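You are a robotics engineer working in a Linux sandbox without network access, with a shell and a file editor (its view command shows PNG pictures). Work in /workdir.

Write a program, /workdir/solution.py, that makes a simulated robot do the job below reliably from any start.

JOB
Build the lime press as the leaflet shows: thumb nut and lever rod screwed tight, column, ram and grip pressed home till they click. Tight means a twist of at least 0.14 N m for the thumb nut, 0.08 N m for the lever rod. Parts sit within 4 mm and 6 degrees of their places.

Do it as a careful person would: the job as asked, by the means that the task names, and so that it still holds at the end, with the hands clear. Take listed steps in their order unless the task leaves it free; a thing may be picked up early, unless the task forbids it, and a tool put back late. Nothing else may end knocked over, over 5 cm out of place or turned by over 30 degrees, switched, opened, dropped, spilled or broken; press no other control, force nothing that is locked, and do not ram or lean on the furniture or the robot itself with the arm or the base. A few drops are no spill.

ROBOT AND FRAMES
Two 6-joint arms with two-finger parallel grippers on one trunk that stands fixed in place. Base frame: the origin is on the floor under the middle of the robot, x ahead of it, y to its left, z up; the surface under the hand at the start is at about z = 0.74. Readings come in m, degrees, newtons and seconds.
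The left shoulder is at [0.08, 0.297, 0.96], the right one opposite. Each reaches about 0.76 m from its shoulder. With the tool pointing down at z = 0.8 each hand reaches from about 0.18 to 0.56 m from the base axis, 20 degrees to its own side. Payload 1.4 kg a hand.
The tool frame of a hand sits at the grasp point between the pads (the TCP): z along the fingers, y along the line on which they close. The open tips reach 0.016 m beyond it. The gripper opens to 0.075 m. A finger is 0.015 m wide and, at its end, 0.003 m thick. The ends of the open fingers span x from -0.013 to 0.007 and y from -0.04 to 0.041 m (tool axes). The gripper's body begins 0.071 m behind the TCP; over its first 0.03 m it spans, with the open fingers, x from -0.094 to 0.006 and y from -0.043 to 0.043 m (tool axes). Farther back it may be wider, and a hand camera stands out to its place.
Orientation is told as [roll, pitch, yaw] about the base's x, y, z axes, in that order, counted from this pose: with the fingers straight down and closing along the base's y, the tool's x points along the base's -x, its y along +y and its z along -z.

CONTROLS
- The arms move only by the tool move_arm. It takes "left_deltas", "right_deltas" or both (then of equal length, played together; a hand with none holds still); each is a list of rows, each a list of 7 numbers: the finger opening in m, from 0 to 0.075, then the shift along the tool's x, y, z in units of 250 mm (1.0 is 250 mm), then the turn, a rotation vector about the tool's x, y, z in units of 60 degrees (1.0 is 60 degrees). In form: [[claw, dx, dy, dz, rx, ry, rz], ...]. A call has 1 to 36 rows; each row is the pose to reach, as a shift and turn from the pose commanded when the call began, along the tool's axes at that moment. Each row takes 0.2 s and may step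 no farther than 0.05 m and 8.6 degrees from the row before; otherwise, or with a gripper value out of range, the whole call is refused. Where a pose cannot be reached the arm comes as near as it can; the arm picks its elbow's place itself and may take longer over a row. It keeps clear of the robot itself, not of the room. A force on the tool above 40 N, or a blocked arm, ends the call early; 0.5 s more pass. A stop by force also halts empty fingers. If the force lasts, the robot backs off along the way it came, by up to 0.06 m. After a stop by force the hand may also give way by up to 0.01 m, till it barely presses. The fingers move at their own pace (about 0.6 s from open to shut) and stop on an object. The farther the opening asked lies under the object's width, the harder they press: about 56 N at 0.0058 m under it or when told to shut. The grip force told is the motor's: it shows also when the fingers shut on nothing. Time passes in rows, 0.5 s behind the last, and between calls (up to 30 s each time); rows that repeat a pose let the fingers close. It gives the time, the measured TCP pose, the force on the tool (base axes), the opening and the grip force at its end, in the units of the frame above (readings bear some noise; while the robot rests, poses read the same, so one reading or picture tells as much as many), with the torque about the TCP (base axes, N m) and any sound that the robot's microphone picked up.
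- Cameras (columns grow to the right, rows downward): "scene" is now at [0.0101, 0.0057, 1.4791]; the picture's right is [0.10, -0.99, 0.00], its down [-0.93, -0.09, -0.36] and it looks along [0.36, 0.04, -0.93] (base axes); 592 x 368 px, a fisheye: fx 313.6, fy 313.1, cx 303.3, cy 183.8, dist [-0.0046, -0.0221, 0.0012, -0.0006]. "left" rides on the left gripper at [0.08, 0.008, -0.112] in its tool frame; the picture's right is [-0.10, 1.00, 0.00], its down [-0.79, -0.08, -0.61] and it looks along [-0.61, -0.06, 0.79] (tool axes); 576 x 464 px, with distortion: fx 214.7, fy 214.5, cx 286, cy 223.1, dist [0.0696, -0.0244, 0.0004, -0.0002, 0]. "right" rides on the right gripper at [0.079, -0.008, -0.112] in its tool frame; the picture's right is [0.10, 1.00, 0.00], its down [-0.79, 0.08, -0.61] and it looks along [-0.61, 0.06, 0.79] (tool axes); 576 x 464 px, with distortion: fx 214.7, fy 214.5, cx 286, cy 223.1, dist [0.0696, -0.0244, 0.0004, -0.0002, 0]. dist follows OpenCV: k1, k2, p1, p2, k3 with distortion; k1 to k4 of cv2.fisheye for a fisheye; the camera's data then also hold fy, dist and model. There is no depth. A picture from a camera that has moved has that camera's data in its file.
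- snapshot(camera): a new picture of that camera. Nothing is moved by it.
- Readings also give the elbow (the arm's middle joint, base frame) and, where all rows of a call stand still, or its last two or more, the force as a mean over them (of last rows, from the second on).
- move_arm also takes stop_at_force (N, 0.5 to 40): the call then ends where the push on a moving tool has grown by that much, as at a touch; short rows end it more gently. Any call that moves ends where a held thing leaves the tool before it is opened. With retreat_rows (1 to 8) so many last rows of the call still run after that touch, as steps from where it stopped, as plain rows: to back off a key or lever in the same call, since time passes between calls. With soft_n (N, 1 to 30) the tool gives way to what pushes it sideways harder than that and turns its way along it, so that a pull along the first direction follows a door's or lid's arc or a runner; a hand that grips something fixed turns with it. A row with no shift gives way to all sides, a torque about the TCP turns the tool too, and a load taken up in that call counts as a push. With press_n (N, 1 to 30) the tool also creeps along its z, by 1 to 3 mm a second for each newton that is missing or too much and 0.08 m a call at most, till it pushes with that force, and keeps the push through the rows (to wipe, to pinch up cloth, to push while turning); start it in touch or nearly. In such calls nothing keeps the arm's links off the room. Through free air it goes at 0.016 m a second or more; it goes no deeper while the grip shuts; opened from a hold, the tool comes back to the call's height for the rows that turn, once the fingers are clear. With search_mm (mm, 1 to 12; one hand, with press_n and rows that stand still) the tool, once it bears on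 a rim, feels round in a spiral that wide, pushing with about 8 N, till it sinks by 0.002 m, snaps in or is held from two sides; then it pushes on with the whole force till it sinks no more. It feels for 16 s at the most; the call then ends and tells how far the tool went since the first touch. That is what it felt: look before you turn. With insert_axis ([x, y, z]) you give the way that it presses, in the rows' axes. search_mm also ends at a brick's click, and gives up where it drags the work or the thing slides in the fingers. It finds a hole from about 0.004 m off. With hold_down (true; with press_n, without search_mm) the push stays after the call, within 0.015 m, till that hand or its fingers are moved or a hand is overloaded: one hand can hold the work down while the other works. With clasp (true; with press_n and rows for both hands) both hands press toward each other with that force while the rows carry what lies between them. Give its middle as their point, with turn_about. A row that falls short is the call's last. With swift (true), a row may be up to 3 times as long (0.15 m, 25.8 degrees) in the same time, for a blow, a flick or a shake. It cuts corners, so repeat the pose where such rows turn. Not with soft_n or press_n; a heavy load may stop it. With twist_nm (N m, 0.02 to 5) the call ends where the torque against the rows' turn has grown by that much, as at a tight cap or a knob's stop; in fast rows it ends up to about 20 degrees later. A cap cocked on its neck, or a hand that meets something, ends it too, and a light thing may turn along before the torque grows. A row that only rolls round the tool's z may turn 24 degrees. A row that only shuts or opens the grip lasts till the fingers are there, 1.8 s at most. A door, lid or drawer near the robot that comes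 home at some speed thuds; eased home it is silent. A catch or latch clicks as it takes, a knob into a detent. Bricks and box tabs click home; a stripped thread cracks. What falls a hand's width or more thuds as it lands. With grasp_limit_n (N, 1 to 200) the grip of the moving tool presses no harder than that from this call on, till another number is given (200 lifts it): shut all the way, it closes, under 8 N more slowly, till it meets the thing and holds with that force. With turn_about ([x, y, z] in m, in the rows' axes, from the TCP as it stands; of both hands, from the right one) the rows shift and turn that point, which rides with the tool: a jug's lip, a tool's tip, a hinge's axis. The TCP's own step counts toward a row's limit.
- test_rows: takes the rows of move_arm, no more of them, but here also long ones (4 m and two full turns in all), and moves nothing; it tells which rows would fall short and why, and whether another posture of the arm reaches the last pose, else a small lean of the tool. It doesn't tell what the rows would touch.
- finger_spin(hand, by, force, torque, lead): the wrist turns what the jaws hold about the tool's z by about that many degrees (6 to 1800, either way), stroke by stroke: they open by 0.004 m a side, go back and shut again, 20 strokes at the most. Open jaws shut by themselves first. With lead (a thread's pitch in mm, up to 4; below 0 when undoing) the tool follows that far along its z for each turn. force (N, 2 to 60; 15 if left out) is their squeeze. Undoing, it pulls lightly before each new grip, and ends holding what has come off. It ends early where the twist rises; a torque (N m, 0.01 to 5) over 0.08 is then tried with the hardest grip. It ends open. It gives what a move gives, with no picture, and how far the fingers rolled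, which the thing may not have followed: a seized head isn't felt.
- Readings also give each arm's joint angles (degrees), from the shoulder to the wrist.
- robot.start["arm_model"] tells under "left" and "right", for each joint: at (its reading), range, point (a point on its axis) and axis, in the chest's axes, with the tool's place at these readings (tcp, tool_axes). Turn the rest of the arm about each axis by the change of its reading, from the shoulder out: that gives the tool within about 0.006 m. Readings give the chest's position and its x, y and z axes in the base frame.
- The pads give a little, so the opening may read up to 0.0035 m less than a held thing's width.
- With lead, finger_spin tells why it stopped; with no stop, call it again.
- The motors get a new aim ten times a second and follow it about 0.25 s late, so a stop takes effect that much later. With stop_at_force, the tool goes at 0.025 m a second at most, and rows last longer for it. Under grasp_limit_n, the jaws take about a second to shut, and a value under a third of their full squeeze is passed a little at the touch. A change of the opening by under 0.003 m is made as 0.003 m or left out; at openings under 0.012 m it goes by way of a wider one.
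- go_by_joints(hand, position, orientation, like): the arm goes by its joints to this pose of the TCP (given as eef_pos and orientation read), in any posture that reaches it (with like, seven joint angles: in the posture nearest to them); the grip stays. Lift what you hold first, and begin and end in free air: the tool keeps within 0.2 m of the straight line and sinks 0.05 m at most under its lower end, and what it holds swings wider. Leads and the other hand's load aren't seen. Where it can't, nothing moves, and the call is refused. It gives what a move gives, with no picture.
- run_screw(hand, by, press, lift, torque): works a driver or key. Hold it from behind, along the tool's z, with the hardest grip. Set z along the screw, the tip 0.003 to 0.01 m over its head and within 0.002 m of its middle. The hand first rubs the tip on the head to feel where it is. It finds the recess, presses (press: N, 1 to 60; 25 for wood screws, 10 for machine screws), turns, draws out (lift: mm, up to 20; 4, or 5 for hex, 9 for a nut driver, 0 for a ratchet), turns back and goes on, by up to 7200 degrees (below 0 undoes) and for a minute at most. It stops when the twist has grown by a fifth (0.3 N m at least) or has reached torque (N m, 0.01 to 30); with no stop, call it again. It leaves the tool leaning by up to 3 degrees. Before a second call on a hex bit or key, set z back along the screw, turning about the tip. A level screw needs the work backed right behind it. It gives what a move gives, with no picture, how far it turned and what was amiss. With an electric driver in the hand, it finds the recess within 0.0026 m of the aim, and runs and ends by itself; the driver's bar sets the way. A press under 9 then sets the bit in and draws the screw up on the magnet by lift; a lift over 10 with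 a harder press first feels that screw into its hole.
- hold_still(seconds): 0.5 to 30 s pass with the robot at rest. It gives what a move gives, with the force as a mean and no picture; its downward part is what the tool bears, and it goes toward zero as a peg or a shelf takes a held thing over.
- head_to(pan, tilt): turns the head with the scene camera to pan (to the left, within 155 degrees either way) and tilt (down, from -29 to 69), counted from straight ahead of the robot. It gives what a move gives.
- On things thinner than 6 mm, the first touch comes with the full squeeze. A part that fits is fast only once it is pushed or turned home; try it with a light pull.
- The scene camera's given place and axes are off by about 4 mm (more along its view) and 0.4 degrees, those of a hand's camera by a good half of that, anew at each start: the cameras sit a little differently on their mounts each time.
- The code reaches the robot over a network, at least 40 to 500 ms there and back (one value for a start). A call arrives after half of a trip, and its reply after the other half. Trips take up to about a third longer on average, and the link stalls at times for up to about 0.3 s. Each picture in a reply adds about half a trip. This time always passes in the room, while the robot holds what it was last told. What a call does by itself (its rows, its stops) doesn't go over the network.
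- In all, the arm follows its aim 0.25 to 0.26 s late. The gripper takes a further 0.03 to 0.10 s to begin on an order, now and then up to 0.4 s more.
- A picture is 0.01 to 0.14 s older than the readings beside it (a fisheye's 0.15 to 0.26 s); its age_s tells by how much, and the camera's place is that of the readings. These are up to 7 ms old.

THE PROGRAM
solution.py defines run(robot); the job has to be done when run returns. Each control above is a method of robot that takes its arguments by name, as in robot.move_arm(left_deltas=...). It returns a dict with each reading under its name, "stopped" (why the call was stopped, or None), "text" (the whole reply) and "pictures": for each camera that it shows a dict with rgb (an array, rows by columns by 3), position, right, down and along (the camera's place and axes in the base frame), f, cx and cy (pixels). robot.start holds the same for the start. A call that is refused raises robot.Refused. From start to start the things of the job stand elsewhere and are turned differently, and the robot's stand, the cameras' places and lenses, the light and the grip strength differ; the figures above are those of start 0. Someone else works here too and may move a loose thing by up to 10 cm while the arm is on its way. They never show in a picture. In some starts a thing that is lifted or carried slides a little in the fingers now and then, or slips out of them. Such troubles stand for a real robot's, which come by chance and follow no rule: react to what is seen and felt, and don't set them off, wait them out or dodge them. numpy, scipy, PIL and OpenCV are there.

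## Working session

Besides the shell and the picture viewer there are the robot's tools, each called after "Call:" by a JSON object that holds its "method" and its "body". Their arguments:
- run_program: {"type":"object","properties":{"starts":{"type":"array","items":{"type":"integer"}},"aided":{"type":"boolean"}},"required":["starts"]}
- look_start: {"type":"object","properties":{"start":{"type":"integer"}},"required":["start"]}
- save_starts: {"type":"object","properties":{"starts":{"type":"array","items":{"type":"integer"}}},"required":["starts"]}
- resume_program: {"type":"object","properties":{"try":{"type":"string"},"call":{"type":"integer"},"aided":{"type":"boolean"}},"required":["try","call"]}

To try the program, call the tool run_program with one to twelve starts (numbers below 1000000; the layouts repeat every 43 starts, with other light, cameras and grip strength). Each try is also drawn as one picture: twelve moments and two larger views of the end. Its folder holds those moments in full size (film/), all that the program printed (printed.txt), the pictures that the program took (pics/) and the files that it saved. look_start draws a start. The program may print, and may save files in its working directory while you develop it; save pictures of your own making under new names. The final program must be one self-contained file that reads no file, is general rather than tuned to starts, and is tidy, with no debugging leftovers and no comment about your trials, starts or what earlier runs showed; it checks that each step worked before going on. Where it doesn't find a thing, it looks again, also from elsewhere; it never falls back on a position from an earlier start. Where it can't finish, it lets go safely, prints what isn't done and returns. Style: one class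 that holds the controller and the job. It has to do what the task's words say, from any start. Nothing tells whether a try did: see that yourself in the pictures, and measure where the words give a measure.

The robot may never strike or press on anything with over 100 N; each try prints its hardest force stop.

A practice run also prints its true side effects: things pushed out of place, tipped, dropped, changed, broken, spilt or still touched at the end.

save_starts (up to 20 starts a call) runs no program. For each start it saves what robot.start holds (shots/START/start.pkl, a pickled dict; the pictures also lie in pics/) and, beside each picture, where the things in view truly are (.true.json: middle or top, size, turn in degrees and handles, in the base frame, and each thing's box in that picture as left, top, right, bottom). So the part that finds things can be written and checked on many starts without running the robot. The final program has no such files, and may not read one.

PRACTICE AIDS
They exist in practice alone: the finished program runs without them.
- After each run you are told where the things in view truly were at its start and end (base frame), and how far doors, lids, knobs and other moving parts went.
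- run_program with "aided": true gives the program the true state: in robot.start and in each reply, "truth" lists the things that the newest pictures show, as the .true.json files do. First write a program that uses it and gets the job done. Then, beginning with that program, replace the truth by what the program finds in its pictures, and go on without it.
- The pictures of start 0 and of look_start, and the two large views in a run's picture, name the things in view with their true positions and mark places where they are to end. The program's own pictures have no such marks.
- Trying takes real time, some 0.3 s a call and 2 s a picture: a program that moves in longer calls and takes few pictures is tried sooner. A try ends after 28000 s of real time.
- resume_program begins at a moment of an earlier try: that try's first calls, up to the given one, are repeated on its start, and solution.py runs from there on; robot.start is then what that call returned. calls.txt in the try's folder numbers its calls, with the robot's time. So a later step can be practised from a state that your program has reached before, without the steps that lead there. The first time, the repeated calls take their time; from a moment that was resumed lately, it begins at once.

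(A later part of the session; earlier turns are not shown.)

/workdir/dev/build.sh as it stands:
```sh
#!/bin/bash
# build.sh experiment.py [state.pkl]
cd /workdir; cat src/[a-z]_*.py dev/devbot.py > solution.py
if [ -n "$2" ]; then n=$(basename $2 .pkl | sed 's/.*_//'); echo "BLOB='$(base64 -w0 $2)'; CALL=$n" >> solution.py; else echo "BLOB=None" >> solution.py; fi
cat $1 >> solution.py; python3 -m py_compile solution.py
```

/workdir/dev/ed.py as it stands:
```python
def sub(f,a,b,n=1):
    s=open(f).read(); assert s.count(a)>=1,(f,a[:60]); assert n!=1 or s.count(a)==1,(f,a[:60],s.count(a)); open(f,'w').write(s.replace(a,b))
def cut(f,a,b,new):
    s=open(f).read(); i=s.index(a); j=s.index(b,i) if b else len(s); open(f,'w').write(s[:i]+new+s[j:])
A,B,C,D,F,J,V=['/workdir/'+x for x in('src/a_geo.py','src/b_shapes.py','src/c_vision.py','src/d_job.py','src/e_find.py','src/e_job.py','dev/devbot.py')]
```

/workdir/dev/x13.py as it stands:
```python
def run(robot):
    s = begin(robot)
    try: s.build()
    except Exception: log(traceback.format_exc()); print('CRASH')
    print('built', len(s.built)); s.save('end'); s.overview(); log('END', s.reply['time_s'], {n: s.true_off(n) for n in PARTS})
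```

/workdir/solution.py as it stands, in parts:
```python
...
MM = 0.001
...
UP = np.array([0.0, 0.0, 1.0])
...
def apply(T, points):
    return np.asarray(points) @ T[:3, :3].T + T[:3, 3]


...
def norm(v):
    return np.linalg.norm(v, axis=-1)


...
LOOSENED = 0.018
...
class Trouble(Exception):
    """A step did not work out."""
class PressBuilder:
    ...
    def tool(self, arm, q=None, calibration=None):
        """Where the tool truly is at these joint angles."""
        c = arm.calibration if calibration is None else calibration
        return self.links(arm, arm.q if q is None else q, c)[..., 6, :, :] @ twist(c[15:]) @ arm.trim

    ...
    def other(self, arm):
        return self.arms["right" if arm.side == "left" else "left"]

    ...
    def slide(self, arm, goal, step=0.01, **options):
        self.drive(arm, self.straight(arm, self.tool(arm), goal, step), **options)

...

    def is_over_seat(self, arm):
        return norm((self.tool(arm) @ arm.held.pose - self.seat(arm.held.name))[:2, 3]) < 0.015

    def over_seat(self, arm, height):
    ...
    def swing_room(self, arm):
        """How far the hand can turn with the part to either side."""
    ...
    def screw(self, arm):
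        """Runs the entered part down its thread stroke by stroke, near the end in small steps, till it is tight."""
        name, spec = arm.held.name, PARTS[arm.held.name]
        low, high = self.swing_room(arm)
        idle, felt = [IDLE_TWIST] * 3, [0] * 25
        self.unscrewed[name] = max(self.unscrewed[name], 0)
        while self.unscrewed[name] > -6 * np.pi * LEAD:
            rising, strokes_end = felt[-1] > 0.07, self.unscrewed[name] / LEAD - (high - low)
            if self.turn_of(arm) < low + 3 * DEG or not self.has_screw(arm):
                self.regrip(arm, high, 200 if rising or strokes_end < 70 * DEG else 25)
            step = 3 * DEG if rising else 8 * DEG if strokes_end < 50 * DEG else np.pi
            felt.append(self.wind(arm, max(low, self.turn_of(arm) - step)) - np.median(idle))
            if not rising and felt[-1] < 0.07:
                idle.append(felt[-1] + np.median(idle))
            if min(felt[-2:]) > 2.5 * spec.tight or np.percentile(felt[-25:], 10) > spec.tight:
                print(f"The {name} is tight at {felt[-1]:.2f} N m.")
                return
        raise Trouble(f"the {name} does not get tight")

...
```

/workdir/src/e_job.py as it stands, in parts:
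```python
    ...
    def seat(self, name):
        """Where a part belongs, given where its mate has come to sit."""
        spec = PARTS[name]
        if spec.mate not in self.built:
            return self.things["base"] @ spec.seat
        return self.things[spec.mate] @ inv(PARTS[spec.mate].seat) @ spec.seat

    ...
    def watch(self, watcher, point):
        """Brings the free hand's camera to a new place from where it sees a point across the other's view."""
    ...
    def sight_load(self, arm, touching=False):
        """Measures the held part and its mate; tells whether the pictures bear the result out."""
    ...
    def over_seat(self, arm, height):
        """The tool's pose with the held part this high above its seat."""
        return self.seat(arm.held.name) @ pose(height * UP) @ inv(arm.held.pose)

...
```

View /workdir/tmp/a.png

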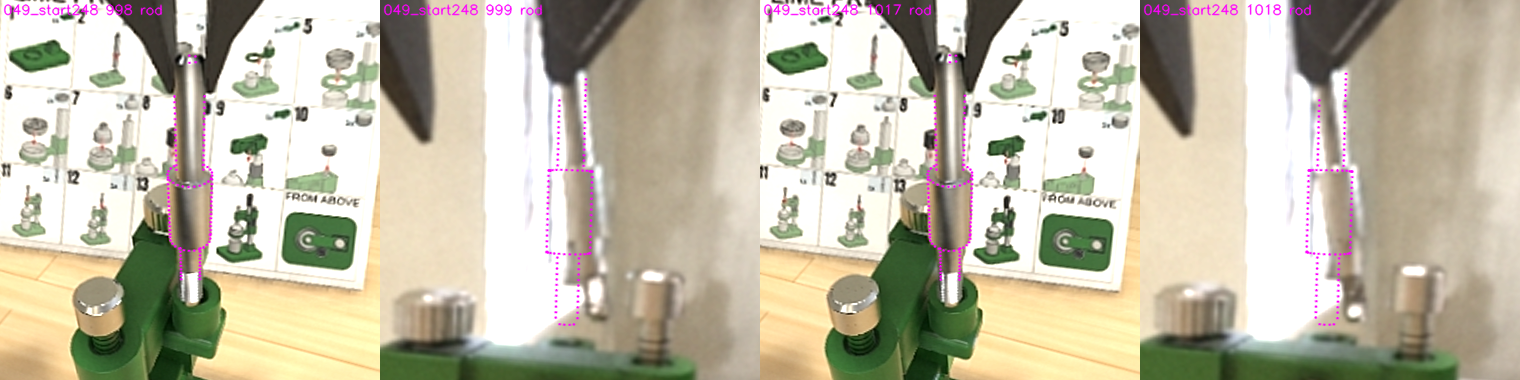

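```bash
cd /workdir; export OMP_NUM_THREADS=1 OPENBLAS_NUM_THREADS=1; cat > dev/r46.py <<'E'
import glob,re,collections,numpy as np
O=collections.defaultdict(list); A=collections.defaultdict(collections.Counter)
for f in sorted(glob.glob('runs/0[34]*/log.txt')):
    name=None; n=0
    for l in open(f):
        m=re.match(r'--- (.*?) (early)? (left|right)',l)
        if m: name=m[1]; n=0
        if l.startswith('   probe'): n+=1
        m=re.match(r'   lowered (\d+) \[(\S+) (\S+) (\S+)',l)
        if m and name:
            O[name].append((round(float(np.hypot(float(m[2]),float(m[3]))),1),f[5:-8],m[1])); A[name][min(n,8)]+=1; n=0
for n,v in O.items(): print(n,len(v),np.percentile([x[0] for x in v],[50,90]),sorted(v)[-3:],sorted(A[n].items()))
E
python3 dev/r46.py
```

```text
column 86 [2.6 4.1] [(6.2, '032_start138', '70'), (6.4, '030_start52', '67'), (6.7, '034_start30', '73')] [(1, 85), (2, 1)]
cup 86 [1.  1.7] [(2.9, '035_start73', '152'), (2.9, '039_start34', '150'), (5.3, '046_start248', '171')] [(1, 86)]
ring arm 85 [1.1  1.86] [(2.0, '033_start134', '254'), (2.5, '033_start143', '192'), (3.1, '034_start30', '170')] [(1, 85)]
funnel 82 [1.2  2.49] [(3.5, '030_start44', '178'), (3.6, '031_start7', '239'), (3.8, '034_start31', '227')] [(1, 82)]
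strainer 82 [1.3 2.1] [(2.7, '039_start42', '326'), (2.7, '046_start85', '320'), (3.1, '031_start86', '215')] [(1, 76), (2, 6)]
dome 80 [2.45 4.2 ] [(4.8, '035_start64', '295'), (5.0, '030_start51', '315'), (5.0, '034_start31', '287')] [(1, 78), (2, 1), (3, 1)]
sleeve 77 [0.8 1.6] [(1.9, '032_start99', '325'), (2.3, '031_start7', '362'), (2.3, '034_start30', '296')] [(1, 77)]
gear head 77 [0.9  1.84] [(2.2, '046_start250', '824'), (2.3, '032_start99', '405'), (2.5, '030_start60', '366')] [(0, 1), (1, 76)]
nut 79 [0.9  1.62] [(2.6, '034_start24', '378'), (3.5, '046_start248', '886'), (7.3, '035_start71', '615')] [(0, 4), (1, 75)]
ram 77 [1.5  2.94] [(3.5, '035_start73', '763'), (9.2, '035_start65', '847'), (12.1, '035_start65', '837')] [(0, 1), (1, 74), (2, 1), (3, 1)]
rod 81 [1.6 2.8] [(6.6, '049_start248', '1089'), (6.9, '035_start71', '2155'), (9.3, '035_start71', '1735')] [(0, 5), (1, 71), (2, 2), (3, 1), (5, 1), (8, 1)]
grip 77 [2.8 4.1] [(4.5, '034_start24', '671'), (5.0, '039_start35', '1137'), (5.3, '034_start30', '879')] [(0, 4), (1, 72), (2, 1)]
```

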